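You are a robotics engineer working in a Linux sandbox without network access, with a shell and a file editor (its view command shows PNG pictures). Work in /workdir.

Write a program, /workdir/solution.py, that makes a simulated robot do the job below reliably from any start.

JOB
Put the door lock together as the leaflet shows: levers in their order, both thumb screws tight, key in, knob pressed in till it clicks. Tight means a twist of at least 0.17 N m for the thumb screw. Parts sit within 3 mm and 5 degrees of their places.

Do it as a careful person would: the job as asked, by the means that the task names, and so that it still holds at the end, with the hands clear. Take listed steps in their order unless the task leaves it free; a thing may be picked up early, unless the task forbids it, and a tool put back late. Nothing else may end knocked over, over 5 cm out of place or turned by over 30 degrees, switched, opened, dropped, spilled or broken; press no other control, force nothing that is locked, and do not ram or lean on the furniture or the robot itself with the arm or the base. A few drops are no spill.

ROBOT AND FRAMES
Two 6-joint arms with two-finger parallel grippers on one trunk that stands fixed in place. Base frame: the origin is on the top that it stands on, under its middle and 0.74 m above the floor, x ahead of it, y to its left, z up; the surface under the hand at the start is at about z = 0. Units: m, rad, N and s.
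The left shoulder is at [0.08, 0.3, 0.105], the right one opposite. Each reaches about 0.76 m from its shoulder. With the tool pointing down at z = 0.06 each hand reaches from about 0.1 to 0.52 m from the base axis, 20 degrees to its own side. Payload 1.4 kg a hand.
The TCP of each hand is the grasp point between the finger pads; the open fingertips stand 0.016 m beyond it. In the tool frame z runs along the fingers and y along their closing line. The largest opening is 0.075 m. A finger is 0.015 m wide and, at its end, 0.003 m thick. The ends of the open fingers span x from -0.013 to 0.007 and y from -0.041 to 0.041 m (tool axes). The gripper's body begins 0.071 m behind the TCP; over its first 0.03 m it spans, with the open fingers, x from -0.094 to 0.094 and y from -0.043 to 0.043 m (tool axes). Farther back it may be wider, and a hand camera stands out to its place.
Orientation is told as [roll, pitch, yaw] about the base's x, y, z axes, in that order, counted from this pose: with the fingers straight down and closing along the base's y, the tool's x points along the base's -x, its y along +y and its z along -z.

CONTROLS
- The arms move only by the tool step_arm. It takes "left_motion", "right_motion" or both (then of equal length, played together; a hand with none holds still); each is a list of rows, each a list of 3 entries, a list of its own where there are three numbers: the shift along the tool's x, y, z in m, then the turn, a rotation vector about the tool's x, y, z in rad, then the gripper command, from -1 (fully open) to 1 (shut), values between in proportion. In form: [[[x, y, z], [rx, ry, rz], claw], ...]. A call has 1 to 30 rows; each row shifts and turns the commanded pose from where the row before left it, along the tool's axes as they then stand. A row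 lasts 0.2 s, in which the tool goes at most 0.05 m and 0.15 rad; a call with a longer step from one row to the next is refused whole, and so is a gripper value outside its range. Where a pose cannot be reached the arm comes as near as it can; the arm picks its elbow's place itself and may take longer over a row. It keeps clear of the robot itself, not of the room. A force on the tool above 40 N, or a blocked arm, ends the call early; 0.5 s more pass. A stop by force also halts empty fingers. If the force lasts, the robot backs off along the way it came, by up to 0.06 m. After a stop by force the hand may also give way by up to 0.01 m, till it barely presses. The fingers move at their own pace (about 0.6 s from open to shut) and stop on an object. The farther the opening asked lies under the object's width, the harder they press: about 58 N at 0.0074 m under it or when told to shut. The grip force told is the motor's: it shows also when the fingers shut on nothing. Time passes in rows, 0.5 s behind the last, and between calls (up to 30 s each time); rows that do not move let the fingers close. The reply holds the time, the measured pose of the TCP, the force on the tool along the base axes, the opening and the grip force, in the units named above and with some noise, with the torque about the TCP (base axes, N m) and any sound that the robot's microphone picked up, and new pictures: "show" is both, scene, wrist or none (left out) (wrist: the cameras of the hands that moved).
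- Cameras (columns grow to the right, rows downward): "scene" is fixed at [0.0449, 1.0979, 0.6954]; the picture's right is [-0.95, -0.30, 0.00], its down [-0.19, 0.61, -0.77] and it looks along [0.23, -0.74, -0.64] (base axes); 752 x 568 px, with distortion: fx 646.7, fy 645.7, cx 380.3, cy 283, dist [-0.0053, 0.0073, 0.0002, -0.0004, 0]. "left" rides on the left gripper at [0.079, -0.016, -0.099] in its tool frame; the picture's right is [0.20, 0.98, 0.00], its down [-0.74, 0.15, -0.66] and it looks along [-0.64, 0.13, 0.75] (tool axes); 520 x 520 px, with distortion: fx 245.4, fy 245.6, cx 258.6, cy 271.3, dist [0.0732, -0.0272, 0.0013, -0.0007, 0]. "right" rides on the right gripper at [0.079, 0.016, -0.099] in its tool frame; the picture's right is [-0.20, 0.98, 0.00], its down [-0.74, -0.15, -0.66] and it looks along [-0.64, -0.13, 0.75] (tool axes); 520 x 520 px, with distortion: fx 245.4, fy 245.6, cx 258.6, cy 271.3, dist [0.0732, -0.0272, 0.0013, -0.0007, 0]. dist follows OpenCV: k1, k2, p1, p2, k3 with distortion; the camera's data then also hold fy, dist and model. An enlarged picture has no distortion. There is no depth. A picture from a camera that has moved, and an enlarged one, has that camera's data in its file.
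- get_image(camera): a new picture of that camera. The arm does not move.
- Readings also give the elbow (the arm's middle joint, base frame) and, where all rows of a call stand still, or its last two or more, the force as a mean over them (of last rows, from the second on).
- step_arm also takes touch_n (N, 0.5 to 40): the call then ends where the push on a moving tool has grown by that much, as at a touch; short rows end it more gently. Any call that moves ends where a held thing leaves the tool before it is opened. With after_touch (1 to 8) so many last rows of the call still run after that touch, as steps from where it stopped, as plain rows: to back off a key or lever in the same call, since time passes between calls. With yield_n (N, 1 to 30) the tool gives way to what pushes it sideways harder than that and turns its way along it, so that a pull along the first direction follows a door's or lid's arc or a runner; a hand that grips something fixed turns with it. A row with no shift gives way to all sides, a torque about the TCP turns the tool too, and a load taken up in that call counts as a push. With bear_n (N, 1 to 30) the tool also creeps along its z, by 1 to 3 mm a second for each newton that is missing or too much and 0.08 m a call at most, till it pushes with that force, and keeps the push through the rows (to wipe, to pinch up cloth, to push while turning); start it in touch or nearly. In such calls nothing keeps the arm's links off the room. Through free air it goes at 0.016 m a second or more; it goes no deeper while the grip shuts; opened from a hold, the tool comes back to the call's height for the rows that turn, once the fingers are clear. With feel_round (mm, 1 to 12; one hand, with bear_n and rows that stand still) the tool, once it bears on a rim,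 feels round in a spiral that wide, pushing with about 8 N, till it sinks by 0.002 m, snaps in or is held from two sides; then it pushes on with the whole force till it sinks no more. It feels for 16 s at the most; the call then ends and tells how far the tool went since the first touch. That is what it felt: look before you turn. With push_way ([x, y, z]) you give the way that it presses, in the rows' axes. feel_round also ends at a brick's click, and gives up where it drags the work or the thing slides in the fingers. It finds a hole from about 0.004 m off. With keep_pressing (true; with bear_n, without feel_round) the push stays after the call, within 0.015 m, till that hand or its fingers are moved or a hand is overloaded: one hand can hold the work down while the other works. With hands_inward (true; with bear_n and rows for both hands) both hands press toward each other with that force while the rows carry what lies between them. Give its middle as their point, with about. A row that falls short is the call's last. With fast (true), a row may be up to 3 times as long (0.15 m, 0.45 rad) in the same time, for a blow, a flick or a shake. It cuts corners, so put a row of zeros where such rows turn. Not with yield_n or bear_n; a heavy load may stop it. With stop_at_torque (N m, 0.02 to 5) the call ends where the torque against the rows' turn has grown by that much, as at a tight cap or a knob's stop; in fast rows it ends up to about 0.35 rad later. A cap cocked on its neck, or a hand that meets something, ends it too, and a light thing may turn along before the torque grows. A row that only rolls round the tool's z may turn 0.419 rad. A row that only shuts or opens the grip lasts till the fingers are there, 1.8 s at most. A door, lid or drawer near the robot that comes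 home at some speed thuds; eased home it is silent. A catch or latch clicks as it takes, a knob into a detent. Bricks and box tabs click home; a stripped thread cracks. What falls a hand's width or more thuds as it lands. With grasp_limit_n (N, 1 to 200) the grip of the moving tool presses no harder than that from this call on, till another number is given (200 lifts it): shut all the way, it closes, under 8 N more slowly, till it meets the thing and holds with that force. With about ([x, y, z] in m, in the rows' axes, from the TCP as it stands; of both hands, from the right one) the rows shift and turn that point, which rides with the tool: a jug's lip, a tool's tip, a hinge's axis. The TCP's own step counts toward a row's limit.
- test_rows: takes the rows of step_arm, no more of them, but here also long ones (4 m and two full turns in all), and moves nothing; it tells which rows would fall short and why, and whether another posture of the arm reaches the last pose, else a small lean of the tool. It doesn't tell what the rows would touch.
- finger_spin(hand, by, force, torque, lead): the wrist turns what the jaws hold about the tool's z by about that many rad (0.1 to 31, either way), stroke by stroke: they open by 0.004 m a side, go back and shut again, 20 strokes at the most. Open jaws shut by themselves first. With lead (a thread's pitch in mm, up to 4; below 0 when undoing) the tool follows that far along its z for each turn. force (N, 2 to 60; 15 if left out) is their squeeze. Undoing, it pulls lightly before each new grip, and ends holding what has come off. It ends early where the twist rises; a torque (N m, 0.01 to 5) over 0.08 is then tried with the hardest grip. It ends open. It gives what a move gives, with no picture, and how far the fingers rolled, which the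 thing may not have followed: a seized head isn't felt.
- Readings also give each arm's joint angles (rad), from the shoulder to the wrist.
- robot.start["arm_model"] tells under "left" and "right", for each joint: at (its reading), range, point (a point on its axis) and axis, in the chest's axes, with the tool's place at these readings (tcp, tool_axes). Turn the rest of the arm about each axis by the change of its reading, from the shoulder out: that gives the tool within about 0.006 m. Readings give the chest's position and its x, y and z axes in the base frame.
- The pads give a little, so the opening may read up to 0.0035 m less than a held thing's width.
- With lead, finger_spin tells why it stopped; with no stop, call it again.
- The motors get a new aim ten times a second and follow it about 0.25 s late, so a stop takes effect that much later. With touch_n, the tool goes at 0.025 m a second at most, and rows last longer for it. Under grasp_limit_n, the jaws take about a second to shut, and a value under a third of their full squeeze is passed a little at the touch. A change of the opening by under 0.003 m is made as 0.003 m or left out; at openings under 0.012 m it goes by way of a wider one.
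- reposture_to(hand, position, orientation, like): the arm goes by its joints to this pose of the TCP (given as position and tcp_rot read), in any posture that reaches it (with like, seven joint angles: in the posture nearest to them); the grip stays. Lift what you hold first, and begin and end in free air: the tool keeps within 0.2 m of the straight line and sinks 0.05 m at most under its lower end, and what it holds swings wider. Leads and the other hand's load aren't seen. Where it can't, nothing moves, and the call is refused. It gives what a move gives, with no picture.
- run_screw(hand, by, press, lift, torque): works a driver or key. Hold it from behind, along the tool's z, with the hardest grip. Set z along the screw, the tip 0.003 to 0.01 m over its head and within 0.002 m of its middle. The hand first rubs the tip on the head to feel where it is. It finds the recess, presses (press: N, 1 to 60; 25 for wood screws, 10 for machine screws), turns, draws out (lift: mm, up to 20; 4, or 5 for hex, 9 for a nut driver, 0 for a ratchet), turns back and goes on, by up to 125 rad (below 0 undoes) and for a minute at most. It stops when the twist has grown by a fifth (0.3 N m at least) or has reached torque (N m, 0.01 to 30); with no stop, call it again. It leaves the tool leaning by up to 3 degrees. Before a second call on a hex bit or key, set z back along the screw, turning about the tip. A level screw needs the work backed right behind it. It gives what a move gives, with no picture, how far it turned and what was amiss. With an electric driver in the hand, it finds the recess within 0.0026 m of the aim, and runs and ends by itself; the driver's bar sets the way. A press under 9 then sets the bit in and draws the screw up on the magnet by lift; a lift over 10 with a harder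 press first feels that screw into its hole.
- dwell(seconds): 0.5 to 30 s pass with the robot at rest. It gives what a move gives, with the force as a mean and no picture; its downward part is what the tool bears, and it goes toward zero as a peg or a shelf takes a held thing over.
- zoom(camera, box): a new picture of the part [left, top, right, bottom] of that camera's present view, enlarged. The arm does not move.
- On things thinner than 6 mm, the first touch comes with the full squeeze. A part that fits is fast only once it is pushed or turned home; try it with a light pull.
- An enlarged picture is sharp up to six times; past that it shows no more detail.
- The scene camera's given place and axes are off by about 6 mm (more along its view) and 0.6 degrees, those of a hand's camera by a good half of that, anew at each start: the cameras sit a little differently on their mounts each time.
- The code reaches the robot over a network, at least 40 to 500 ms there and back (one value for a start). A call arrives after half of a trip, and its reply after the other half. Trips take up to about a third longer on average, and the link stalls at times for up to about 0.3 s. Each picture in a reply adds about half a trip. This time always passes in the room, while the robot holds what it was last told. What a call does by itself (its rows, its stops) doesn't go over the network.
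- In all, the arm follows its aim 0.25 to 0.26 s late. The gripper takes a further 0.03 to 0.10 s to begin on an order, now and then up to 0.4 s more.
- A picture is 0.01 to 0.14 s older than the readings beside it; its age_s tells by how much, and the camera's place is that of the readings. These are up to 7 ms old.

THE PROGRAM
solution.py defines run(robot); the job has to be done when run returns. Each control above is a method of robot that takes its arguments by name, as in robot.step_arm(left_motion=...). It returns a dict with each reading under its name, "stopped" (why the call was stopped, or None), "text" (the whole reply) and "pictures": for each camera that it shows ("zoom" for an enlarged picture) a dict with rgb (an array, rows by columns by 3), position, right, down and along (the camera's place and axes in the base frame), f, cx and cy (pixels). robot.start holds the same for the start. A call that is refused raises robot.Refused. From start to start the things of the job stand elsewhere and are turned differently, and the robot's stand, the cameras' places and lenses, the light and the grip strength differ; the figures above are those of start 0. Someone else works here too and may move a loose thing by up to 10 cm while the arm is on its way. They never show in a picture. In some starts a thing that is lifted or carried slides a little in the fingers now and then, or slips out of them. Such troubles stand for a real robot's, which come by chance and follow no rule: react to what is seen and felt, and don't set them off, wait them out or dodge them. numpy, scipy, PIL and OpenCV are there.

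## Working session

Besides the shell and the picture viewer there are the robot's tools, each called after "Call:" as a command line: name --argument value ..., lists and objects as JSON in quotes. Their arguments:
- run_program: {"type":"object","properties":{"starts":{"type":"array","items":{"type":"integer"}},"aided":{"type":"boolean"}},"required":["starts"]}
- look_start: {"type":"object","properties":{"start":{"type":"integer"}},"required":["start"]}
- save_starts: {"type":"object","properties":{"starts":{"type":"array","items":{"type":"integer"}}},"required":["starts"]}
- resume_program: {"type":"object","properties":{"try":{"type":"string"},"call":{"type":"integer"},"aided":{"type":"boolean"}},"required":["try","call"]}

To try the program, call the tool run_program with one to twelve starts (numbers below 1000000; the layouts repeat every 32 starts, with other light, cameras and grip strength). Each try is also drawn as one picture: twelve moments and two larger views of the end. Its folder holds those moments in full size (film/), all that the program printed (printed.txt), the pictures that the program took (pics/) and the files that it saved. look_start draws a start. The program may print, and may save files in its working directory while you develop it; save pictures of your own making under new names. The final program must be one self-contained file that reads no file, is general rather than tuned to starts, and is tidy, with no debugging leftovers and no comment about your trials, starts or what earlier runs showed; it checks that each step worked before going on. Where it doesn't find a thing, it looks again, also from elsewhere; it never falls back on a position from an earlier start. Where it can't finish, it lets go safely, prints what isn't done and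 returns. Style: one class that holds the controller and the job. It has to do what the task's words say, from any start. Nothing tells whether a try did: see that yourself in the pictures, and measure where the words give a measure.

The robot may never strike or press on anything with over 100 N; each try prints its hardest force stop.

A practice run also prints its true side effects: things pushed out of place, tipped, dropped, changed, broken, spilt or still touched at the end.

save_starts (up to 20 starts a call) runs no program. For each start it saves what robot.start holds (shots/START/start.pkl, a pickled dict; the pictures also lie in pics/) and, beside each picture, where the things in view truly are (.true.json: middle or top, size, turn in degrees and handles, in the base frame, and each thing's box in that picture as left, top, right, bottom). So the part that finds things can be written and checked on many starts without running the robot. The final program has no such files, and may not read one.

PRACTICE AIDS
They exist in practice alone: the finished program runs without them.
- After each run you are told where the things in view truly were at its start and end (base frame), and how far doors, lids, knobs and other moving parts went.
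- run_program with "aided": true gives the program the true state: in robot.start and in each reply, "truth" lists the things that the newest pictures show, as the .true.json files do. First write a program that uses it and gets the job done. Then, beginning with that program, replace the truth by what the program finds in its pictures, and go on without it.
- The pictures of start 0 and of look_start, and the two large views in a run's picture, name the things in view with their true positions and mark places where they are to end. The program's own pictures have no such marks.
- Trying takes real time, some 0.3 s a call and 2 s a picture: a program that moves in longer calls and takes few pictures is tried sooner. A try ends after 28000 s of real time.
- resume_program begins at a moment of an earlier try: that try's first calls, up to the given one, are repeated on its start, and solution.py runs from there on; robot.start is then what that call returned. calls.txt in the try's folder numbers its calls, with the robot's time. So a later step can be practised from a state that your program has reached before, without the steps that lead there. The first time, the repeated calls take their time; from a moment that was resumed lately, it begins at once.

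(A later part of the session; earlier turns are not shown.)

```bash
cd /workdir && wc -l src/*.py && cat src/p0_head.py src/p1_shapes.py src/p2_parts.py
```

```text
    80 src/p0_head.py
   196 src/p1_shapes.py
   173 src/p2_parts.py
   189 src/p3_vision.py
   289 src/p4_ctrl.py
   337 src/p5_see.py
   398 src/p6_work.py
   102 src/p7_job.py
  1764 total
"""Puts the door lock together with the left arm, guided by its hand camera.

Things are found by fitting their known edges to the pictures. The lock case is the frame of reference
(origin under its middle, x toward the bolt ends, z up); each sight of it also corrects the arm's model.
"""
from functools import lru_cache
from types import SimpleNamespace as NS

import cv2
import numpy as np
from scipy import ndimage
from scipy.spatial import cKDTree
from scipy.spatial.transform import Rotation

MM, DEG = 1e-3, np.pi / 180
X, Y, Z = np.eye(3)


# ---------------------------------------------------------------- poses

def unit(v):
    v = np.asarray(v, float)
    return v / np.maximum(np.linalg.norm(v, axis=-1, keepdims=True), 1e-12)


def norm(v):
    return np.linalg.norm(v, axis=-1)


def turn(vector):
    vector = np.array(vector, float)
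    return Rotation.from_rotvec(vector.reshape(-1, 3)).as_matrix().reshape(vector.shape + (3,))


def turn_of(p):
    return Rotation.from_matrix(p[..., :3, :3].reshape(-1, 3, 3)).as_rotvec().reshape(p.shape[:-2] + (3,))


def pose(place=(0, 0, 0), axes=np.eye(3)):
    out = np.zeros(np.broadcast_shapes(np.shape(place)[:-1], np.shape(axes)[:-2]) + (4, 4))
    out[..., :3, :3], out[..., :3, 3], out[..., 3, 3] = axes, place, 1
    return out


def spun(vector):
    return pose(axes=turn(vector))


def inv(p):
    back = np.swapaxes(p[..., :3, :3], -1, -2)
    return pose(-(back @ p[..., :3, 3:])[..., 0], back)


def carry(p, points):
    """Points given in a pose's frame (or in each of several poses), in the outer frame."""
    points = np.asarray(points)
    return points @ np.swapaxes(p[..., :3, :3], -1, -2) + (p[..., None, :3, 3] if points.ndim > 1 else p[..., :3, 3])


def nudged(p, twist, pivot):
    """The pose turned about a pivot and shifted, both in the outer frame."""
    return pose(pivot + twist[..., :3], turn(twist[..., 3:])) @ pose(-pivot) @ p


def twist_to(p, q, pivot):
    """The twist about a pivot that takes pose p to pose q."""
    change = pose(-pivot) @ q @ inv(p) @ pose(pivot)
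    return np.concatenate([change[..., :3, 3], turn_of(change)], -1)


def squared_up(axes):
    u, _, v = np.linalg.svd(axes)
    return u @ v


def spread(shift, angle):
    """An information matrix from standard deviations in mm and degrees."""
    return np.diag(np.r_[np.broadcast_to(shift, 3) * MM, np.broadcast_to(angle, 3) * DEG] ** -2.0)


# ---------------------------------------------------------------- shapes, drawn in mm

def rect(x0, x1, y0, y1):
    return [(x0, y0), (x1, y0), (x1, y1), (x0, y1)]


def prism(ring, z0, z1, cut=False, top=None):
    """An upright solid over a ring of corners; `top` is the ring at z1 if it tapers."""
    low, high = np.c_[ring, np.full(len(ring), z0)], np.c_[ring if top is None else top, np.full(len(ring), z1)]
    return NS(kind='prism', low=low * 1.0, high=high * 1.0, cut=cut, hull=np.vstack([low, high]))


def lathe(profile, at=(0, 0), cut=False):
    """An upright round solid from its (radius, height) profile, listed from the bottom up."""
    profile = np.array(profile, float)
    hull = [(at[0] + s * r, at[1] + s * r, z) for r, z in profile for s in (-1, 1)]
    return NS(kind='lathe', profile=profile, at=np.array([*at, 0.0]), cut=cut, hull=np.array(hull))


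def wire(line, radius):
    """A round wire along closely spaced points."""
    return NS(kind='wire', line=line, radius=radius, cut=False, hull=np.vstack([line - radius, line + radius]))


def post(x, y, a, b, z0, z1, z2, chamfer):
    body, tip = (rect(x - a + c, x + a - c, y - b + c, y + b - c) for c in (0, chamfer))
    return [prism(body, z0, z1), prism(body, z1, z2, top=tip)]


def within(solid, p):
    if solid.kind == 'wire':
        return cKDTree(solid.line).query(p, distance_upper_bound=solid.radius)[0] < solid.radius
    if solid.kind == 'lathe':
        r, z = solid.profile.T
        return norm((p - solid.at)[:, :2]) < np.interp(p[:, 2], z + 1e-6 * np.arange(len(z)), r, left=-1, right=-1)
    x, y, z = p.T
    t = (z - solid.low[0, 2]) / (solid.high[0, 2] - solid.low[0, 2])
    corners = [low[:2, None] + t * (high - low)[:2, None] for low, high in zip(solid.low, solid.high)]
    odd = np.zeros(len(p), bool)
    for (ax, ay), (bx, by) in zip(corners, corners[1:] + corners[:1]):
        odd ^= ((ay > y) != (by > y)) & (((x - ax) * (by - ay) - (y - ay) * (bx - ax)) * (by - ay) < 0)
    return odd & (t > 0) & (t < 1)


def filled(solids, points):
    out = np.zeros(len(points), bool)
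    for solid in solids:
        near = np.flatnonzero(((points > solid.hull.min(0)) & (points < solid.hull.max(0))).all(1))
        out[near[within(solid, points[near])]] = not solid.cut
    return out


def along(a, b, pitch):
    n = max(1, round(norm(b - a) / pitch))
    return a + np.outer((np.arange(n) + 0.5) / n, b - a)


def solid_edges(solid, pitch):
    """Samples of a solid's edges (point, direction) and of its round sides (centre, axis, radius, slope)."""
    edges, sides = [], []
    if solid.kind == 'prism':
        ways = unit(np.roll(solid.low, -1, 0) - solid.low)
        sharp = np.sum(ways * np.roll(ways, 1, 0), 1) < 0.8
        lines = [pair for ring in (solid.low, solid.high) for pair in zip(ring, np.roll(ring, -1, 0))]
        for a, b in lines + list(zip(solid.low[sharp], solid.high[sharp])):
            edges += [(*p, *unit(b - a)) for p in along(a, b, pitch)]
    elif solid.kind == 'lathe':
        line = np.vstack([(0, solid.profile[0, 1]), solid.profile, (0, solid.profile[-1, 1])])
        ways = unit(np.diff(line, axis=0))
        for (r, z), before, after in zip(solid.profile, ways, ways[1:]):
            if before @ after < 0.8:
                for a in np.linspace(0, 2 * np.pi, max(12, int(2 * np.pi * r / pitch)), endpoint=False):
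                    edges.append((*solid.at + (r * np.cos(a), r * np.sin(a), z), -np.sin(a), np.cos(a), 0))
        for a, b, way in zip(solid.profile, solid.profile[1:], ways[1:]):
            if way[1] > 0.1 and not solid.cut:
                sides += [(*solid.at + z * Z, *Z, r, -way[0] / way[1]) for r, z in along(a, b, pitch)]
    else:
        every = max(1, round(pitch / norm(solid.line[1] - solid.line[0])))
        sides = [(*p, *way, solid.radius, 0) for p, way in zip(solid.line, unit(np.gradient(solid.line, axis=0)))][::every]
    return np.reshape(edges, (-1, 6)), np.reshape(sides, (-1, 8))


def build(solids, pitch=1.2, cell=0.5):
    """A shape (m): its edges and round sides for finding it, its filling and skin for sight and clearance."""
    edges, sides = (np.vstack(each) for each in zip(*(solid_edges(s, pitch) for s in solids)))
    across = unit(np.cross(edges[:, 3:], (0.37, 0.53, 0.76)))
    angles = np.linspace(0, 2 * np.pi, 24, endpoint=False)[:, None, None]
    ring = np.cos(angles) * across + np.sin(angles) * np.cross(edges[:, 3:], across)
    share = filled(solids, (edges[:, :3] + 0.2 * ring).reshape(-1, 3)).reshape(24, -1).sum(0)
    edges = edges[(share > 1) & (share < 23) & (np.abs(share - 12) > 1)]
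    hull = np.vstack([s.hull for s in solids if not s.cut])
    low, high = hull.min(0), hull.max(0)
    shape = NS(edge=edges[:, :3] * MM, way=edges[:, 3:], centre=sides[:, :3] * MM, axis=sides[:, 3:6],
               radius=sides[:, 6] * MM, slope=sides[:, 7], low=low * MM, high=high * MM, cell=cell * MM,
               middle=(low + high) / 2 * MM, size=norm(high - low) * MM, core=None, members=())
    if cell:
        corner = low - 1.13 * cell
        grid = np.zeros(np.ceil((high - corner) / cell + 1).astype(int), bool)
        for solid in solids:
            first, last = (np.clip((v - corner) / cell, 0, np.array(grid.shape) - 1).astype(int)
                           for v in (solid.hull.min(0), solid.hull.max(0)))
            for k in range(first[2], last[2] + 1):
                cells = np.mgrid[first[0]:last[0] + 1, first[1]:last[1] + 1, k:k + 1].reshape(3, -1).T
                grid[tuple(cells[within(solid, corner + (cells + 0.5) * cell)].T)] = not solid.cut
        shape.corner, shape.core = corner * MM, ndimage.binary_erosion(grid)
        skin = (corner + (np.argwhere(grid & ~shape.core) + 0.5) * cell) * MM
        shape.tree, shape.skin = cKDTree(thinned(skin, MM)), thinned(skin, 3 * MM)
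    return shape


def thinned(points, spacing):
    cells = np.floor((points - points.min(0)) / spacing).astype(np.int64)
    return points[np.unique(cells @ (1, 1 << 20, 1 << 40), return_index=True)[1]]


def block(x0, x1, y0, y1, z0, z1):
    return build([prism(rect(x0, x1, y0, y1), z0, z1)], pitch=3, cell=0)


def joined(members, middle, size):
    """One shape out of several (shape, pose), for finding them together."""
    return NS(members=members, middle=middle, size=size)


def in_core(shape, cells):
    return shape.core.ravel()[np.ravel_multi_index(cells.astype(np.int32).T, shape.core.shape, mode='clip')]


def distance(shape, points, most):
    """How far the points lie from the shape, up to a limit."""
    out = norm(np.maximum(np.maximum(shape.low - points, points - shape.high), 0))
    near = out < most
    if shape.core is not None and near.any():
        outside = ~in_core(shape, (points[near] - shape.corner) / shape.cell)
        out[near] = np.minimum(shape.tree.query(points[near], distance_upper_bound=most)[0] - shape.cell / 2, most) * outside
    return np.minimum(out, most)


def hidden(shape, points, eye):
    """Which points the shape hides from the eye (all in the shape's frame)."""
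    rays = unit(eye - points) + 1e-12
    a, b = (shape.low - points) / rays, (shape.high - points) / rays
    enter, leave = np.maximum(np.minimum(a, b).max(1), 0.5 * MM), np.minimum(np.maximum(a, b).min(1), norm(eye - points))
    if shape.core is None:
        return leave > enter + MM
    out, live = np.zeros(len(points), bool), np.flatnonzero(leave > enter)
    start = ((points + rays * np.minimum(enter, 1)[:, None] - shape.corner) / shape.cell).astype(np.float32)
    rays, left, steps = rays.astype(np.float32), (leave - enter) / shape.cell, np.arange(0, 36, 1.5, dtype=np.float32)
    while len(live):
        out[live] = in_core(shape, start[live, None] + rays[live, None] * steps[:, None]).any(0)
        steps = steps + 36
        live = live[~out[live] & (left[live] > steps[0])]
    return out


def in_sight(points, eye, things):
    """Which points none of the things (shape, pose) hides."""
    out = np.ones(len(points), bool)
    if len(points):
        way = unit(points.mean(0) - eye)
        cone = np.arccos(np.clip(unit(points - eye) @ way, -1, 1).min())
    for shape, place in things:
        middle = carry(place, shape.middle) - eye
        if out.any() and np.arccos(min(unit(middle) @ way, 1)) < cone + 2 * np.arctan(shape.size / 2 / norm(middle)):
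            out[out] = ~hidden(shape, carry(inv(place), points[out]), carry(inv(place), eye))
    return out


def outline(shape, place, eye, others=(), most=None):
    """The shape's edge points that the eye sees, with the normals of their planes of sight, in the outer frame."""
    if shape.members:
        each = [(member, place @ where) for member, where in shape.members]
        found = [outline(*it, eye, [*others, *each[:i], *each[i + 1:]], most) for i, it in enumerate(each)]
        return tuple(np.vstack(v) for v in zip(*found))
    e = carry(inv(place), eye)
    every = 1 + (len(shape.edge) + 2 * len(shape.radius)) // most if most else 1
    points = shape.edge[::every]
    normals = np.cross(unit(points - e), shape.way[::every])
    keep = norm(normals) > 0.25
    points, normals = points[keep], unit(normals[keep])
    if len(shape.radius):
        centre, axis, radius, slope = (v[::every] for v in (shape.centre, shape.axis, shape.radius, shape.slope))
        height = np.sum((e - centre) * axis, 1)
        out = e - centre - height[:, None] * axis
        cos = ((radius - slope * height) / np.maximum(norm(out), 1e-9))[:, None]
        keep = np.abs(cos[:, 0]) < 0.97
        aside = np.sqrt(1 - np.minimum(cos ** 2, 1)) * np.cross(axis, unit(out))
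        for side in (cos * unit(out) + aside, cos * unit(out) - aside):
            points = np.vstack([points, (centre + radius[:, None] * side)[keep]])
            normals = np.vstack([normals, unit(side + slope[:, None] * axis)[keep]])
    keep = ~hidden(shape, points, e)
    points, normals = carry(place, points[keep]), normals[keep] @ place[:3, :3].T
    keep = in_sight(points, eye, others)
    return points[keep], normals[keep]


# ---------------------------------------------------------------- the lock, its board and the hand

PILLARS = ((-58, -2), (52, 2))
SPINDLE, KEYHOLE = (-20, 26), (-5, -41)
TABLE = -12 * MM
TIP = 16 * MM


def case_solids():
    solids = [prism(rect(-75.75, 75.75, -51.8, 51.8), 0, 27), prism(rect(-72, 72, -48.1, 48.1), 7, 27, cut=True),
              prism(rect(72, 75.75, 14.2, 37.8), 7, 27, cut=True), prism(rect(72, 75.75, -34.7, -9.3), 7, 27, cut=True),
              lathe([(8.2, 4), (8.2, 7)], SPINDLE, cut=True), lathe([(4, 4), (4, 7)], KEYHOLE, cut=True),
              lathe([(7, 7), (7, 10.2), (2.95, 10.2), (2.95, 24.6), (1.9, 26.6)], (-55, -22)),
              *post(18, -22, 2.95, 2.95, 7, 25.2, 26.5, 1.3)]
    for at in PILLARS:
        solids += [lathe([(5.9, 7), (5.9, 26.15)], at), lathe([(2.9, 10), (2.9, 26.15)], at, cut=True)]
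    for y in (18.4, 33.6):
        solids += [prism(rect(21, 29, y - 2.95, y + 2.95), 7, 16.6), prism(rect(-72, -60.2, y - 1.5, y + 1.5), 7, 14.5)]
    return solids


def latch_solids():
    return [prism(rect(-67.5, -5.2, -20.8, 20.8), 0, 11.9), prism(rect(-63.3, -10.5, -17.25, 17.25), 0, 11.9, cut=True),
            prism(rect(-5.2, 33.4, -3.8, 3.8), 0, 11.9),
            prism([(33.4, -10.7), (55.2, -10.7), (67.2, 8), (67.2, 10.7), (33.4, 10.7)], 0, 18.8)]


def follower_solids():
    return [lathe([(7.5, 0), (7.5, 3), (8.95, 3), (8.95, 22.8), (7.45, 22.8), (7.45, 26.8), (6.6, 28)]),
            prism(rect(-4.33, 4.33, -4.33, 4.33), 0, 28, cut=True),
            prism(rect(-16.9, -12.5, -13.9, 13.9), 3.1, 14.9), prism(rect(-12.5, -5, -4.05, 4.05), 3.1, 14.9)]


def spring_solids():
    return [lathe([(5.5, 0), (5.5, 26)])]


def dead_bolt_solids():
    return [prism(rect(-62.5, 25.1, -11.9, 11.9), 0, 3.85), prism(rect(25.1, 62.3, -11.9, 11.9), 0, 18.9),
            prism(rect(-13.2, -2.6, -3.77, 3.77), 0, 3.85, cut=True)]


def lever_solids(belly, notch):
    def corner(x, y, start):
        return [(x + 4.9 * np.cos(a), y + 4.9 * np.sin(a)) for a in (start + np.linspace(0, 90, 5)) * DEG]

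    ring = (corner(-45.1, -6.1, 180) + [(-10.4, -11), (-0.3, belly), (17.8, belly), (26, -11)]
            + corner(45.1, -6.1, 270) + corner(45.1, 6.1, 0) + corner(-45.1, 6.1, 90))
    return [prism(ring, 0, 4.35), lathe([(3.65, 0), (3.65, 4.35)], (-41, 0), cut=True),
            prism(rect(24.4, 39.4, -4.15, 4.15), 0, 4.35, cut=True), prism(rect(39, 45, notch - 2.07, notch + 2.07), 0, 4.35, cut=True)]


def cover_solids():
    x, y = KEYHOLE
    return [prism(rect(-75.8, 75.8, -51.8, 51.8), 0, 3), lathe([(14.8, 3), (14.8, 15)], SPINDLE),
            lathe([(8.9, 0), (8.9, 15)], SPINDLE, cut=True), lathe([(3.9, 0), (3.9, 3)], KEYHOLE, cut=True),
            prism(rect(-18.5, x, y - 2.35, y + 2.35), 0, 3, cut=True),
            *(lathe([(3.5, 0), (3.5, 3)], at, cut=True) for at in PILLARS)]


def screw_solids():
    return [lathe([(2.5, 0), (2.5, 11.2), (11.35, 11.2), (11.35, 23.4), (9.9, 25)])]


def key_solids():
    a = np.linspace(0, 2 * np.pi, 300)
    return [lathe([(3, 0), (3, 51)]), prism(rect(-12.5, -2, -1.7, 1.7), 4, 20),
            wire(np.c_[10.65 * np.sin(a), 0 * a, 62 - 10.65 * np.cos(a)], 2.4)]


def knob_solids():
    ball = [(23 * np.cos(a), 67 + 17.7 * np.sin(a)) for a in np.linspace(-65, 85, 16) * DEG]
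    return [prism(rect(-2.8, 2.8, -2.8, 2.8), 0, 2, top=rect(-4, 4, -4, 4)), prism(rect(-4, 4, -4, 4), 2, 36),
            lathe([(12, 36), (12, 38), (8.4, 41), (8.4, 50.9)] + ball)]


def board_shapes():
    """The board, the battens round the case and the rests for the parts."""
    blocks = [(-400, 400, -165, 165, -12, 0), (-50, 50, 53, 63, 0, 6), (-50, 50, -63, -53, 0, 6), (77, 87, -20, 20, 0, 6),
              (-87, -77, -20, 20, 0, 6), (-262, -232, 11, 19, 0, 3), (168, 178, 60, 130, 0, 12), (246, 256, 60, 130, 0, 12)]
    blocks += [(x - 5, x + 5, y - 8, y + 8, 0, 9) for x in (159, 202) for y in (-20, -75, -130)]
    rests = [[prism(rect(-184, -140, -3, 33), 0, 4), lathe([(8.2, 0), (8.2, 4)], (-162, 15), cut=True)],
             [prism(rect(-362, -334, 1, 29), 0, 40), prism(rect(-352.8, -343.2, 10.2, 19.8), 0, 40, cut=True)],
             [prism(rect(-105, -15, -137, -113), 0, 14), *(lathe([(3.2, 0), (3.2, 14)], (x, -125), cut=True) for x in (-91, -29))],
             [prism(rect(36, 76, -137, -113), 0, 28), lathe([(4, 0), (4, 28)], (56, -125), cut=True),
              prism(rect(42, 56, -127.4, -122.6), 0, 28, cut=True)]]
    return [block(*size) for size in blocks] + [build(solids, pitch=2, cell=0.8) for solids in rests]


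FINGER = np.array([(16, -5.7, 5.7, 0, 2.9), (-11, -29.2, 6.3, 0.76, 7.3), (-40, -54.3, 6.6, 2.5, 19),
                   (-54, -80, 7, 3, 26), (-71, -95, 7, 3, 30)])  # z, then x from .. to, then y from .. to


def finger_shape(side):
    rings = [rect(x0, x1, side * y0, side * y1) for _, x0, x1, y0, y1 in FINGER]
    shape = build([prism(rings[i + 1], FINGER[i + 1, 0], FINGER[i, 0], top=rings[i]) for i in range(4)], cell=0.8)
    plain = shape.edge[:, 2] > -36 * MM
    shape.edge, shape.way = shape.edge[plain], shape.way[plain]
    return shape


@lru_cache
def hand_points(opening):
    """Points (m) on the fingers, the gripper's body and the camera in the tool's frame, with the room each needs."""
    points = []
    for z in (16, 14, 11.5, 9, 6, 3, 0, -4, -8, -13, -19, -26, -34, -43, -54, -64):
        x0, x1, y0, y1 = (np.interp(-z, -FINGER[:, 0], column) for column in FINGER.T[1:])
        for x in np.linspace(x0, x1, 5 if z > -10 else 7):
            points += [(x, side * (opening / MM / 2 + y), z, (16 - z) / 14) for y in (y0, y1) for side in (-1, 1)]
    points += [(x, y, z, 8) for x in np.linspace(-93, 7, 8) for y in np.linspace(-43, 43, 7) for z in (-72, -98)]
    points += [(x, -16, -99, 20) for x in (30, 55, 79)] + [(-82, 0, -110, 20), (-44, 0, -125, 38)]
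    return np.array(points) * MM


def tipped(roll, pitch):
    return turn(Y * pitch * DEG) @ turn(X * roll * DEG)


def pinch(point, across, width, depth, cost=0.0, turns=(0,)):
    """Grips across a point from all round, the fingertips so far past it: the tool's pose, the width and a cost."""
    start = pose(np.array(point) * MM, np.c_[np.cross(across, -Z), across, -Z])
    grips = [spun(a * DEG * Z) @ start @ spun(flip * Z) @ spun(lean * DEG * Y) @ pose((depth * MM - TIP) * Z)
             for a in turns for flip in (0, np.pi) for lean in np.arange(0, 360, 9)]
    return [(grip, width * MM, cost) for grip in grips]


def make_part(solids, seat, sill, rests, grips, fold=1, hue=None, sway=9, clear=0.3, proud=0, lead=0):
    """A part of the lock.

    seat: its place; sill: how far above that it enters its closest fit; proud: how far it stands out when merely set in;
    lead: how far along the case it is kept off its place till it is past the sill; rests: how it can lie (roll, pitch);
    fold: its symmetry; sway: how far it may lie tilted (degrees); clear: the merit from which a sight of it counts.
    """
    shape = build(solids)
    grips = [(grip, width, cost) for grip, width, cost in grips
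             if distance(shape, carry(grip, hand_points(round(width + 3 * MM, 3))[:, :3]), MM).min() > 0.6 * MM]
    grips, widths, costs = (np.array(each) for each in zip(*grips))
    count = min(fold, 48)
    return NS(shape=shape, seat=pose(np.array(seat) * MM), sill=sill * MM, proud=proud * MM, lead=lead * MM * X,
              rests=[tipped(*rest) for rest in rests], homes=[], grips=grips, widths=widths, costs=costs, fold=fold,
              turns=spun(np.outer(np.arange(count) * 2 * np.pi / count, Z)), hue=hue, sway=sway, clear=clear)


def lock_parts():
    """The parts in the order of the leaflet."""
    flat, sides, half = [(0, 0), (180, 0)], [(90, 0), (-90, 0)], np.arange(0, 180, 10)
    grips = [grip for x in (10, 14, 18, 22) for depth in (3, 0) for grip in pinch((x, 0, 6), Y, 7.6, depth, abs(x - 14) / 20 + (3 - depth) / 3)]
    grips += pinch((43, 0, 9), Y, 21.4, 3, 1.5) + pinch((-14, 0, 6), Y, 41.6, 2, 1.5)
    parts = {'latch bolt': make_part(latch_solids(), (24.7, 26, 7), 20, [(0, 0), (180, -4)], grips, hue=38)}
    grips = pinch((0, 0, 16), Y, 17.9, 4, 0, half) + pinch((0, 0, 20), Y, 17.9, 3.5, 0.5, half) + pinch((-4, 0, 10), X, 25.9, 3, 0.8)
    parts['follower'] = make_part(follower_solids(), (*SPINDLE, 4), 3, flat + [(0, -90), (90, 15), (-90, 15)], grips, hue=22)
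    grips = pinch((0, 0, 18.5), Y, 11, 3.5) + [(pose(13 * MM * Z, tipped(90, 0)) @ g, w, c) for g, w, c in pinch(0 * Z, Y, 26, 3.5, 2)[:1]]
    spring = parts['spring'] = make_part(spring_solids(), (-71, 26, 12.5), 20, [(0, 90)], grips, np.inf, sway=2, clear=0.17, lead=3)
    spring.seat[:3, :3] = tipped(0, 90)
    spring.turns = np.vstack([spring.turns, pose(26 * MM * Z, tipped(0, 180)) @ spring.turns])
    grips = [grip for x in (32, 36) for depth in (3.5, 0) for grip in pinch((x, 0, 9.5), Y, 23.8, depth, (3.5 - depth) / 5)]
    grips += pinch((43.7, 0, 11.5), X, 37.2, 3, 1) + pinch((17, 0, 2), Y, 23.8, 1.2, 2) + pinch((46, 0, 9.5), Y, 23.8, 3.5, 1)
    parts['dead bolt'] = make_part(dead_bolt_solids(), (26.7, -22, 7), 20, [(0, 0), (180, -9)] + sides, grips)
    grips = pinch((-18, 0, 2.2), Y, 22, 3.7) + pinch((-18, 0, 2.2), Y, 22, 1.4, 1)
    for name, belly, notch, z, hue in (('brass', -9.5, -2.08, 10.9, 38), ('copper', -8, 0, 15.3, 23), ('blue', -6.5, 2.08, 19.6, 214)):
        parts[name + ' lever'] = make_part(lever_solids(belly, notch), (-14, -22, z), 26 - z, flat, grips, hue=hue, proud=1)
    grips = [grip for a in range(-45, 46, 15) for grip in pinch((0, 0, 9), turn(Z * (37.6 + a) * DEG) @ Y, 29.6, 4, (a / 40) ** 2)]
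    parts['cover'] = make_part(cover_solids(), (0, 0, 27), 3, [(0, 0)], [(pose(np.r_[SPINDLE, 0] * MM) @ g, w, c) for g, w, c in grips])
    for name, at in zip(('first screw', 'second screw'), PILLARS):
        parts[name] = make_part(screw_solids(), (*at, 18.8), 9, flat + [(0, 90), (0, 52)], pinch((0, 0, 18), Y, 22.7, 4), np.inf,
                                hue=38, clear=0.27, proud=4.7)
    grips = pinch((0, 0, 62), Y, 4.8, 8) + pinch((0, 0, 62), X, 26.1, 1.5, 1)
    key = parts['key'] = make_part(key_solids(), (KEYHOLE[0] - 0.5, KEYHOLE[1], 4), 26, sides, grips, clear=0.25)
    key.homes = [pose((0.056, -0.125, 0), tipped(roll, pitch)) for roll in (-2, 2) for pitch in (-4, 2)]
    grips = [grip for grip in pinch((0, 0, 67), Y, 46, 9, 0, half[:9]) if unit(grip[0][:3, :3] @ (79, -16, -106))[2] < 0.87]  # tip in sight
    grips += pinch((0, 0, 26), Y, 9, 3, 4, half[:9:2])
    parts['knob'] = make_part(knob_solids(), (*SPINDLE, 6), 26, [(0, 75), (0, 88), (0, 0)], grips, 4, proud=4)
    return parts
```

```bash
cd /workdir && cat src/p6_work.py
```

```text
    # ------------------------------------------------------------ choosing a grip

    def rate(self, name, tools, slack, rise):
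        """What it costs to hold a part with the tool at these poses (by grip, last) and to come there from so far above."""
        cost = np.full(tools.shape[:-2], np.inf)
        openings = np.round(self.parts[name].widths + slack + np.zeros(cost.shape), 3)
        live = np.flatnonzero((tools[..., 2, 2] < -0.25) & (np.abs(tools[..., 2, 1]) < 0.45) & (tools[..., 2, 3] > TABLE))
        if len(live):
            tools, openings = tools.reshape(-1, 4, 4)[live], openings.ravel()[live]
            q, reached = self.solve(tools, margin=0.06)
            above, high = self.solve(pose(rise * Z) @ tools, q)
            room = np.zeros(len(live))
            for opening in np.unique(openings[reached & high]):
                some = reached & high & (openings == opening)
                room[some] = self.clearance(q[some], opening, [name], 0.005)
            edge = np.minimum(np.minimum(q, above) - self.limits[:, 0], self.limits[:, 1] - np.maximum(q, above))
            strain = np.sum(np.maximum(1 - edge / 0.3, 0) ** 2, -1) + (np.arccos(np.clip(-tools[:, 2, 2], -1, 1)) / 0.45) ** 2
            strain += (np.maximum(0.02 - self.elbow_room(q), 0) / 0.01) ** 2
            cost.ravel()[live] = np.where(room > 0.4 * MM, strain + 2.5 * MM / np.maximum(room, 0.4 * MM) + (tools[:, 2, 1] / 0.15) ** 2, np.inf)
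        return cost

    def takings(self, name, place):
        """For each grip, the best way to take a part from a pose: its cost, the tool's pose and the jaws' slack.
        Where room is short, the jaws come down narrower, aslant, off the middle or less deep."""
        part = self.parts[name]
        tools, extra = (place @ part.turns)[:, None] @ part.grips, 0
        if len(part.turns) == 1:
            skews = pose(TIP * Z) @ spun(np.outer((0, -9, 9, -18, 18), X) * DEG) @ pose(-TIP * Z)
            tools = pose(np.outer((0, 1, 1, 2, 2), Z) * 1.5 * MM)[:, None] @ tools @ skews[:, None]
            extra = np.array([0, 1.5, 1.5, 3, 3])[:, None]
        each = np.arange(len(part.grips))
        best = NS(cost=np.full(len(each), np.inf), tool=tools[0].copy(), slack=np.zeros(len(each)))
        tight = [(10, side * aside, up, price) for aside, up, price in ((4, 0, 3), (4.5, 1.5, 5), (6, 1.5, 8), (8, 2, 12)) for side in (1, -1)]
        for slack, aside, up, price in [(14, 0, 0, 0), (6, 0, 0, 1.5)] + tight:
            if best.cost.min() > price + 2.5:
                tried = pose(up * MM * Z) @ tools @ pose(aside * MM * Y)
                costs = self.rate(name, tried, slack * MM, 0.025) + extra + price
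                gain = costs.min(0) < best.cost
                best.cost[gain], best.tool[gain] = costs.min(0)[gain], tried[costs.argmin(0), each][gain]
                best.slack[gain] = slack * MM
        return best

    def settings(self, name, grips=None):
        """For each grip, the best way to let a part go in the lock: its cost and the part's pose."""
        part = self.parts[name]
        drops = np.array([0, 1.5, 3, 5, 8] if name == 'spring' or 'lever' in name else [0]) * MM
        rise = pose(part.proud * Z * ('screw' in name))
        places = (pose(np.outer(drops, Z))[:, None] @ part.seat @ part.turns[::1 + len(part.turns) // 48]).reshape(-1, 4, 4)
        costs = self.rate(name, rise @ places[:, None] @ part.grips, 0.005, self.entry(name, part.seat) + 0.008)
        costs += np.repeat(drops / 0.004, len(places) // len(drops))[:, None]
        return costs.min(0), places[costs.argmin(0)]

    def entry(self, name, place):
        """How far above a pose a part is clear of everything."""
        heights = np.arange(0, 0.06, MM)
        near = self.room(carry(pose(np.outer(heights, Z)) @ place, self.parts[name].shape.skin), [name], 0.005).min(1) < 4.2 * MM
        return heights[near].max(initial=2 * MM) - MM

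    def stages(self, name):
        """Poses in which a part can be put down on a free spot of the board, to be taken anew."""
        part, places = self.parts[name], []
        spots = np.mgrid[-0.36:0.37:0.015, -0.14:0.15:0.015, 0.003:0.004].reshape(3, -1).T
        free = [distance(shape, carry(inv(place), spots), part.shape.size / 2 + 0.035)
                for shape, place in self.known(name) if shape is not self.fixed[1][0]]
        free = np.minimum(np.min(free, 0), ((0.4, 0.19) - np.abs(spots[:, :2])).min(1))
        handy = np.abs(norm(spots - self.bounds['shoulder'][1][:3, 3]) - 0.33) / 5 + norm(spots) / 40
        spot = spots[np.argmax(free - handy)] * (1, 1, 0)
        for rest in part.rests:
            points = part.shape.tree.data @ rest.T
            place = pose(spot - np.r_[(rest @ part.shape.middle)[:2], points[:, 2].min() - 1.25 * MM], rest)
            places += list(nudged(place, np.outer(np.arange(0, 360, 30) * DEG, np.eye(6)[5]), spot))
        return np.array(places)

    def plan(self, name, failures):
        """How to take a part and where to let it go: in the lock, or first on the board if no one grip serves for both.
        After failures other grips get their turn. Gives None if the hand cannot take the part."""
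        part, place = self.parts[name], self.things[name][1]
        ways, (setting, goals) = self.takings(name, place), self.settings(name)
        taking, tools = ways.cost + self.chance.random(len(ways.cost)) * 3 * failures, ways.tool
        final = (ways.cost + setting + part.costs).min() < 14
        if not final:
            stages = self.stages(name)
            between = self.rate(name, stages[:, None] @ part.grips, 0.01, 0.025) + part.costs / 2
            onward = setting
            for _ in range(2):
                costs = between + (between + onward).min(1, keepdims=True) + 6
                onward = np.minimum(setting, costs.min(0))
            final = (taking + setting).min() <= (taking + costs.min(0)).min()
            if not final:
                setting, goals = costs.min(0), stages[costs.argmin(0)]
        total = taking + setting + part.costs
        for best in np.argsort(total)[:min(np.isfinite(total).sum(), 25)]:
            if self.allowed(np.array([self.above(tools[best], rise) for rise in (0.045, 0.02, 0)])):
                miss = twist_to(place @ part.turns @ part.grips[best], tools[best], tools[best, :3, 3])
                return NS(name=name, place=place @ part.turns[norm(miss * (9, 9, 9, 1, 1, 1)).argmin()], tool=tools[best], index=best,
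                          slack=ways.slack[best], goal=goals[best], final=final)
        return None

    # ------------------------------------------------------------ taking and placing

    def shift(self, goal, pace=0.004, free=True):
        """Move the tool straight to a pose."""
        return self.glide(self.line_to(goal), pace, free)

    def settle(self, goal):
        """Move the tool straight to a pose in free air and bring it to rest exactly there."""
        self.shift(goal)
        for _ in range(3):
            self.shake(self.solve(goal, self.q)[0])
            if norm((self.tool() - goal)[:3, 3]) < 2 * MM:
                break

    def lift(self, rise):
        """Draw the hand straight up by a vector, making up for the sag under a load."""
        goal = pose(rise) @ self.tool()
        for _ in range(3):
            self.glide(self.solve(pose(np.outer(np.arange(1, 6) / 5, (goal - self.tool())[:3, 3])) @ self.tool(), self.q, firm=0.3)[0], 0.005)
            if (goal - self.tool())[2, 3] < 4 * MM:
                break

    def above(self, tool, rise):
        """Joint angles with the tool so far above a pose, leaning if it must."""
        return self.solve(pose(rise * Z) @ tool, self.solve(tool)[0], firm=0.2, margin=0.05)[0]

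    def resight(self, view, name, expected, prior, others):
        """The fit of a part near an expected pose; `prior` holds the doubts in mm and degrees."""
        part = self.parts[name]
        shown = coiled(view, expected[:3, 3]) if name == 'spring' else view
        return self.track(shown, part.shape, expected, *prior, others)

    def take(self, plan):
        """Take a part as planned, looking on the way down. Tells whether it is in the hand."""
        name, part = plan.name, self.parts[plan.name]
        place, tool, pad = plan.place, plan.tool, (TIP - 0.005) * Z
        grip, width = inv(part.grips[plan.index]), part.widths[plan.index]
        self.opening, self.clicked = min(width + plan.slack, WIDE), False
        if not self.travel(self.above(tool, 0.045)):
            return False
        self.anchor(self.look(place[:3, 3], 0.2))
        for rise in (0.014, 0.006):
            view = self.look(carry(place, part.shape.middle), part.shape.size / 2 + 0.025)
            fit = self.resight(view, name, place, ((3, 3, 0.1 if name == 'spring' else 1.5), (2, 2, 3)), self.in_the_way(view, name))
            if fit.score < part.clear:
                return False
            tool = nudged(tool, twist_to(place, fit.pose, carry(tool, pad)) * (1, 1, 1, 0, 0, 1), carry(tool, pad))
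            place = fit.pose
            self.note(name, place)
            self.settle(pose(rise * Z) @ tool)
        self.shift(tool, 0.003, False)
        lying = inv(self.tool()) @ place
        self.set_fingers(0)
        if not self.gripping(width):
            self.let_go(width + plan.slack)
            return False
        ball = width > 0.045  # the jaws square up anything else
        grip = nudged(grip, twist_to(grip, lying, pad) * (1, 0, 1, ball, 1, ball), pad)
        self.held = NS(name=name, shape=part.shape, grip=grip, index=plan.index, width=width, sag=-self.bias, score=0.0, sunk=False)
        self.forget(name)
        self.lift((self.entry(name, place) + 0.016) * (place[:3, 2] if name == 'key' and place[2, 2] > 0.9 else Z))
        self.settle(self.tool())
        self.held.sag += self.bias
        return self.holding()

    def gripping(self, width):
        return abs(self.gap + MM - width) < min(4 * MM, width / 2)

    def holding(self):
        return self.held is not None and self.gripping(self.held.width)

    def let_go(self, opening):
        """Open the jaws, a little at first so that nothing rolls off, and draw the hand up."""
        if self.holding():
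            self.note(self.held.name, self.tool() @ self.held.grip)
            self.set_fingers(self.held.width + 0.005)
        self.set_fingers(max(opening, self.gap))
        self.bias, self.held = self.bias - (self.held.sag if self.held else 0), None
        self.lift(0.03 * Z)

    def see_grip(self, view, doubts):
        """Measure how the part sits in the hand, with ever wider doubts (mm, degrees) while it seems to have slid."""
        held, tool, best = self.held, view.pose @ inv(self.lens()), None
        others = [(shape, inv(tool) @ place) for shape, place in self.in_the_way(view, held.name)]
        least = self.parts[held.name].clear
        for shift, angle in doubts:
            prior = (shift, 0.3, 0.1 if held.name == 'spring' else shift), (1 + angle / 3, angle, 1 + angle / 3)
            fit = self.resight(altered(view, pose=self.lens()), held.name, held.grip, prior, others)
            best = fit if best is None or fit.score > 1.2 * best.score else best
            if best.score > max(1.3 * least, 0.8 * held.score):
                break
        if best.score > least:
            held.grip, held.score = best.pose, best.score

    def see_held(self):
        shape = self.held.shape
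        self.see_grip(self.look(carry(self.tool() @ self.held.grip, shape.middle), shape.size / 2 + 0.015), ((2, 4), (5, 10)))

    def see_twice(self, near):
        """Measure how a part held aslant sits in the hand. The hand camera alone tells its lean poorly, and its turn worse."""
        held, place = self.held, self.tool() @ self.held.grip
        far = self.overlook(carry(place, 0.01 * Z))
        rolls = (0, -10, 10, -20, 20) if held.name == 'knob' else (0,)
        place = self.locate(held.name, [far, near] if far else [near], place @ spun(np.outer(rolls, Z) * DEG))
        if place is not None:
            if far:
                place = refine(far, held.shape, place, spread(0.3, (0.3, 0.3, 8)), self.in_the_way(far, held.name), (2, 1, 0.7)).pose
            held.grip = inv(self.tool()) @ place

    def see_lock(self, view):
        """Correct the arm's model for the present posture by the lock alone, or by the board where the cover hides it."""
        veiled = self.held and self.held.name == 'cover'
        marks, shown = joined(self.fixed if veiled else self.lock(), self.tool()[:3, 3], 0.2), view
        if self.held:
            edges = outline(self.held.shape, view.pose @ inv(self.lens()) @ self.held.grip, view.pose[:3, 3])[0]
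            shown = blanked(view, view.mask, edges, 1.3 * px_per_mm(view, marks.middle) + 2)
        fit = refine(shown, marks, np.eye(4), spread(1.5, 0.5), self.apart_from(view, marks), (3, 1.5, 1, 0.7), self.local)
        seen = fit.score > 0.3 and norm(carry(inv(fit.pose) @ self.local, marks.middle) - marks.middle) < 5 * MM
        if seen:
            self.local, view.pose = inv(fit.pose) @ self.local, inv(fit.pose) @ view.pose
        return seen

    def see_board(self, view):
        """Note how the board lies under the case, which has some play between its battens."""
        marks = joined(self.fixed[1:], self.case.middle, 0.2)
        fit = refine(view, marks, np.eye(4), spread((1, 1, 0.01), (0.005, 0.005, 0.5)), self.apart_from(view, marks), (2, 1, 0.7))
        if fit.score > 0.4:
            self.fixed[1:] = [(shape, fit.pose @ place) for shape, place in self.fixed[1:]]

    def watch(self):
        """See the lock and the part in the hand in one picture; gives the part's pose."""
        held, view = self.held, self.look(self.case.middle, 0.12)
        aslant = held.name == 'knob' or 'screw' in held.name and held.grip[2, 2] > -0.9
        if not (aslant or held.sunk or held.name == 'spring'):
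            self.see_grip(view, ((0.7, 1), (2.5, 4)))
        self.see_lock(view)
        if aslant and not held.sunk:
            self.see_twice(view)
        return self.tool() @ held.grip

    def over(self, goal, level, q=None):
        """Joint angles that put the held part's foot so far over its goal; only shoulder and wrist are moved for it."""
        q, free, weight = np.array(self.q if q is None else q), (SHOULDER + WRIST) > 0, np.array([1, 1, 1, 0.005, 0.005, 0.05])
        for _ in range(3):
            tool, axes, points = self.arm(q, self.way)
            at = carry(tool @ self.held.grip, self.held.foot)
            miss = twist_to(tool @ self.held.grip, pose(level * Z) @ goal, at)
            q[free] += np.linalg.lstsq(self.jacobian(axes, points, at)[:, free] * weight[:, None], miss * weight, rcond=None)[0]
        return q

    def height(self, goal):
        """How far the held part's foot is seen to stand above its goal."""
        return (carry(self.watch(), self.held.foot) - carry(goal, self.held.foot))[2]

    def line_up(self, goal, sill):
        """Trim the wrist till the shoulder's arc takes the held part through the point so far above its goal."""
        held = self.held
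        for trim in range(9):
            height = self.height(goal)
            q = self.over(goal, sill)
            meets = self.arm(np.where(SHOULDER, q, self.q), self.way)[0] @ held.grip
            if norm((carry(meets, held.sole) - carry(goal, held.sole))[:, :2]).max() > (0.3 + 0.07 * trim) * MM:
                self.shake(q, WRIST)
            elif height < sill + 7 * MM:
                return
            if height > sill + 7 * MM or height < sill + 1.5 * MM:
                self.dip(self.over(goal, sill + 4 * MM)[1], True)

    def sink(self, goal, sill, doubt):
        """Lower the held part by stages, jiggling it where it catches. Gives the height at which it stays, 0 if it is in."""
        proud, caught = self.parts[self.held.name].proud, 0
        height = self.height(goal)
        for _ in range(12):
            level = max(min(height - 6 * MM, sill - 3 * MM), -3 * MM)
            free = self.dip(self.over(goal, level)[1])
            height, caught = self.height(goal), (caught + 1) * (not free)
            self.held.sunk = self.held.name in ('key', 'knob') and height < 0.018
            if height < proud + (-MM, 0.8 * MM, 1.6 * MM + doubt)[caught]:
                return 0.0
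            if caught == 2 or not self.holding():
                break
            if caught:
                self.shake(self.over(goal, height), WRIST, False, 4, 0.015)
            else:
                self.shake(self.over(goal, max(height - 3 * MM, 0)), WRIST, False)
        return height

    def lower(self, goal):
        """Lower the held part to a pose from above, lining it up by sight. Tells whether it got there."""
        held, part = self.held, self.parts[self.held.name]
        heights = carry(goal, held.shape.skin)[:, 2]
        held.sole = held.shape.skin[heights < heights.min() + 2 * MM]
        held.foot, sill = (held.sole.min(0) + held.sole.max(0)) / 2, part.sill - (goal - part.seat)[2, 3]
        square = pose(0.016 * Z * (held.name == 'knob')) @ goal  # the shoulder's arc leans the part, except here
        hover = self.over(goal, max(sill, self.entry(held.name, goal) - 2 * MM) + 0.009, self.solve(square @ inv(held.grip), self.q)[0])
        self.glide(hover[None], 0.005)
        self.shake(hover)
        aim = pose(part.lead) @ goal
        for attempt in range(5):
            if not self.holding():
                break
            self.line_up(aim, sill)
            sill = self.sink(goal if attempt == 0 else aim, sill, 0.3 * MM * attempt)
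            if not sill:
                return True
            aim = pose(part.lead * (sill > 0.01) + 0.5 * MM * attempt ** 0.6 * turn(2.4 * attempt * Z)[:, 0]) @ goal
            self.dip(self.over(aim, sill + 4 * MM)[1], True)
        return False

    def insert(self, goal):
        """Bring the held part to a pose, starting over where it jams. Tells whether it got there."""
        held = self.held
        for _ in range(3):
            if self.travel(self.above(goal @ inv(held.grip), self.entry(held.name, goal) + 0.018)) and self.holding():
                self.anchor(self.look(self.case.middle, 0.16), 4, 1.5)
                self.see_held()
                if self.lower(goal):
                    return True
            if not self.holding():
                break
            held.sunk = False
            self.lift((self.entry(held.name, self.tool() @ held.grip) + 0.012) * Z)
        return False

    def put_down(self, goal=None):
        """Set the held part down on the board and let it go, in the handiest pose if none is given."""
        held = self.held
        if goal is None:
            stages = self.stages(held.name)
            goal = stages[self.rate(held.name, stages[:, None] @ self.parts[held.name].grips, 0.01, 0.025)[:, held.index].argmin()]
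        if any(self.holding() and self.travel(self.above(goal @ inv(held.grip), 0.03)) for _ in range(2)):
            self.anchor(self.look(goal[:3, 3], 0.2))
            self.see_held()
            self.settle(pose(0.009 * Z) @ goal @ inv(held.grip))
            self.shift(pose(-2 * MM * Z) @ goal @ inv(held.grip), 0.002, False)
        self.let_go(held.width + 0.018)

    def locate(self, name, views, guesses):
        """The pose of a part that fits best to some views, starting from each guess; or None."""
        part, found = self.parts[name], []
        for place in guesses:
            prior, scores = spread(1.5, 2), []
            for k, view in enumerate(views + views[:-1]):
                shown = coiled(view, place[:3, 3]) if name == 'spring' else view
                fit = refine(shown, part.shape, place, prior, self.in_the_way(view, name), (3, 1.5, 1, 0.7)[k // len(views):])
                place, prior = fit.pose, np.linalg.inv(3 * np.linalg.inv(fit.info) + np.linalg.inv(spread(0.3, 0.2)))
                scores.append(fit.score)
            found.append((np.mean(scores[-len(views):]), place))
        score, place = max(found, key=lambda each: each[0])
        return place if score > part.clear else None

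    def sits(self, name, proud, leeway):
        """Look whether a part sits in its place, or at most so far above it; in doubt, look from other sides too."""
        part, left, views, place = self.parts[name], self.things[name][1], [], None
        middle = carry(part.seat, part.shape.middle)
        seat = part.seat @ part.turns[norm(twist_to(part.seat @ part.turns, left, middle)[:, 3:]).argmin()]
        for attempt in range(3):
            view = self.view_of(middle, 0.2, 0.12, 35, views, [name]) if attempt else self.look(self.case.middle, 0.12)
            if view and (self.anchor(view) if attempt else self.see_lock(view)):
                views.append(view)
                place = self.locate(name, views, (seat, left, pose(0.004 * Z) @ seat))
                if place is not None:
                    self.note(name, place)
                    miss = twist_to(seat, place, middle)
                    miss[2] -= np.clip(miss[2], 0, proud)
                    tilt = norm(np.cross(seat[:3, 2], place[:3, 2])) if part.fold == np.inf else norm(miss[3:])
                    if norm(miss[:3]) < 2.2 * MM * leeway and tilt < 4 * DEG * leeway:
                        self.note(name, pose(np.clip((place - seat)[2, 3], 0, proud) * Z) @ seat)
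                        self.see_board(view)
                        return True
        if place is None:
            self.forget(name)
        return False

    def fit_part(self, name):
        """Put a part in its place, finding it again and taking it anew where that is needed."""
        part, last, failures = self.parts[name], None, 0
        for _ in range(8):
            if name not in self.things:
                self.find_parts(last)
            if name not in self.things:
                raise Stuck(f'the {name} was not found')
            last, plan = carry(self.things[name][1], part.shape.middle), self.plan(name, failures)
            taken = plan is not None and self.take(plan)
            if taken and not plan.final:
                self.put_down(plan.goal)
            elif taken and self.insert(plan.goal):
                self.let_go(self.held.width + 0.005)
                if self.sits(name, part.proud + 2 * MM * (part.proud > 2 * MM), min(1 + 0.15 * failures, 1.4)):
                    self.seated.append(name)
                    return
            elif self.holding():
                self.put_down()
            else:
                self.forget(name)
                if self.held:
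                    self.let_go(WIDE / 2)
            failures += not taken or plan.final
            last = self.tool()[:3, 3] if taken else last
        raise Stuck(f'the {name} would not go into its place')
```

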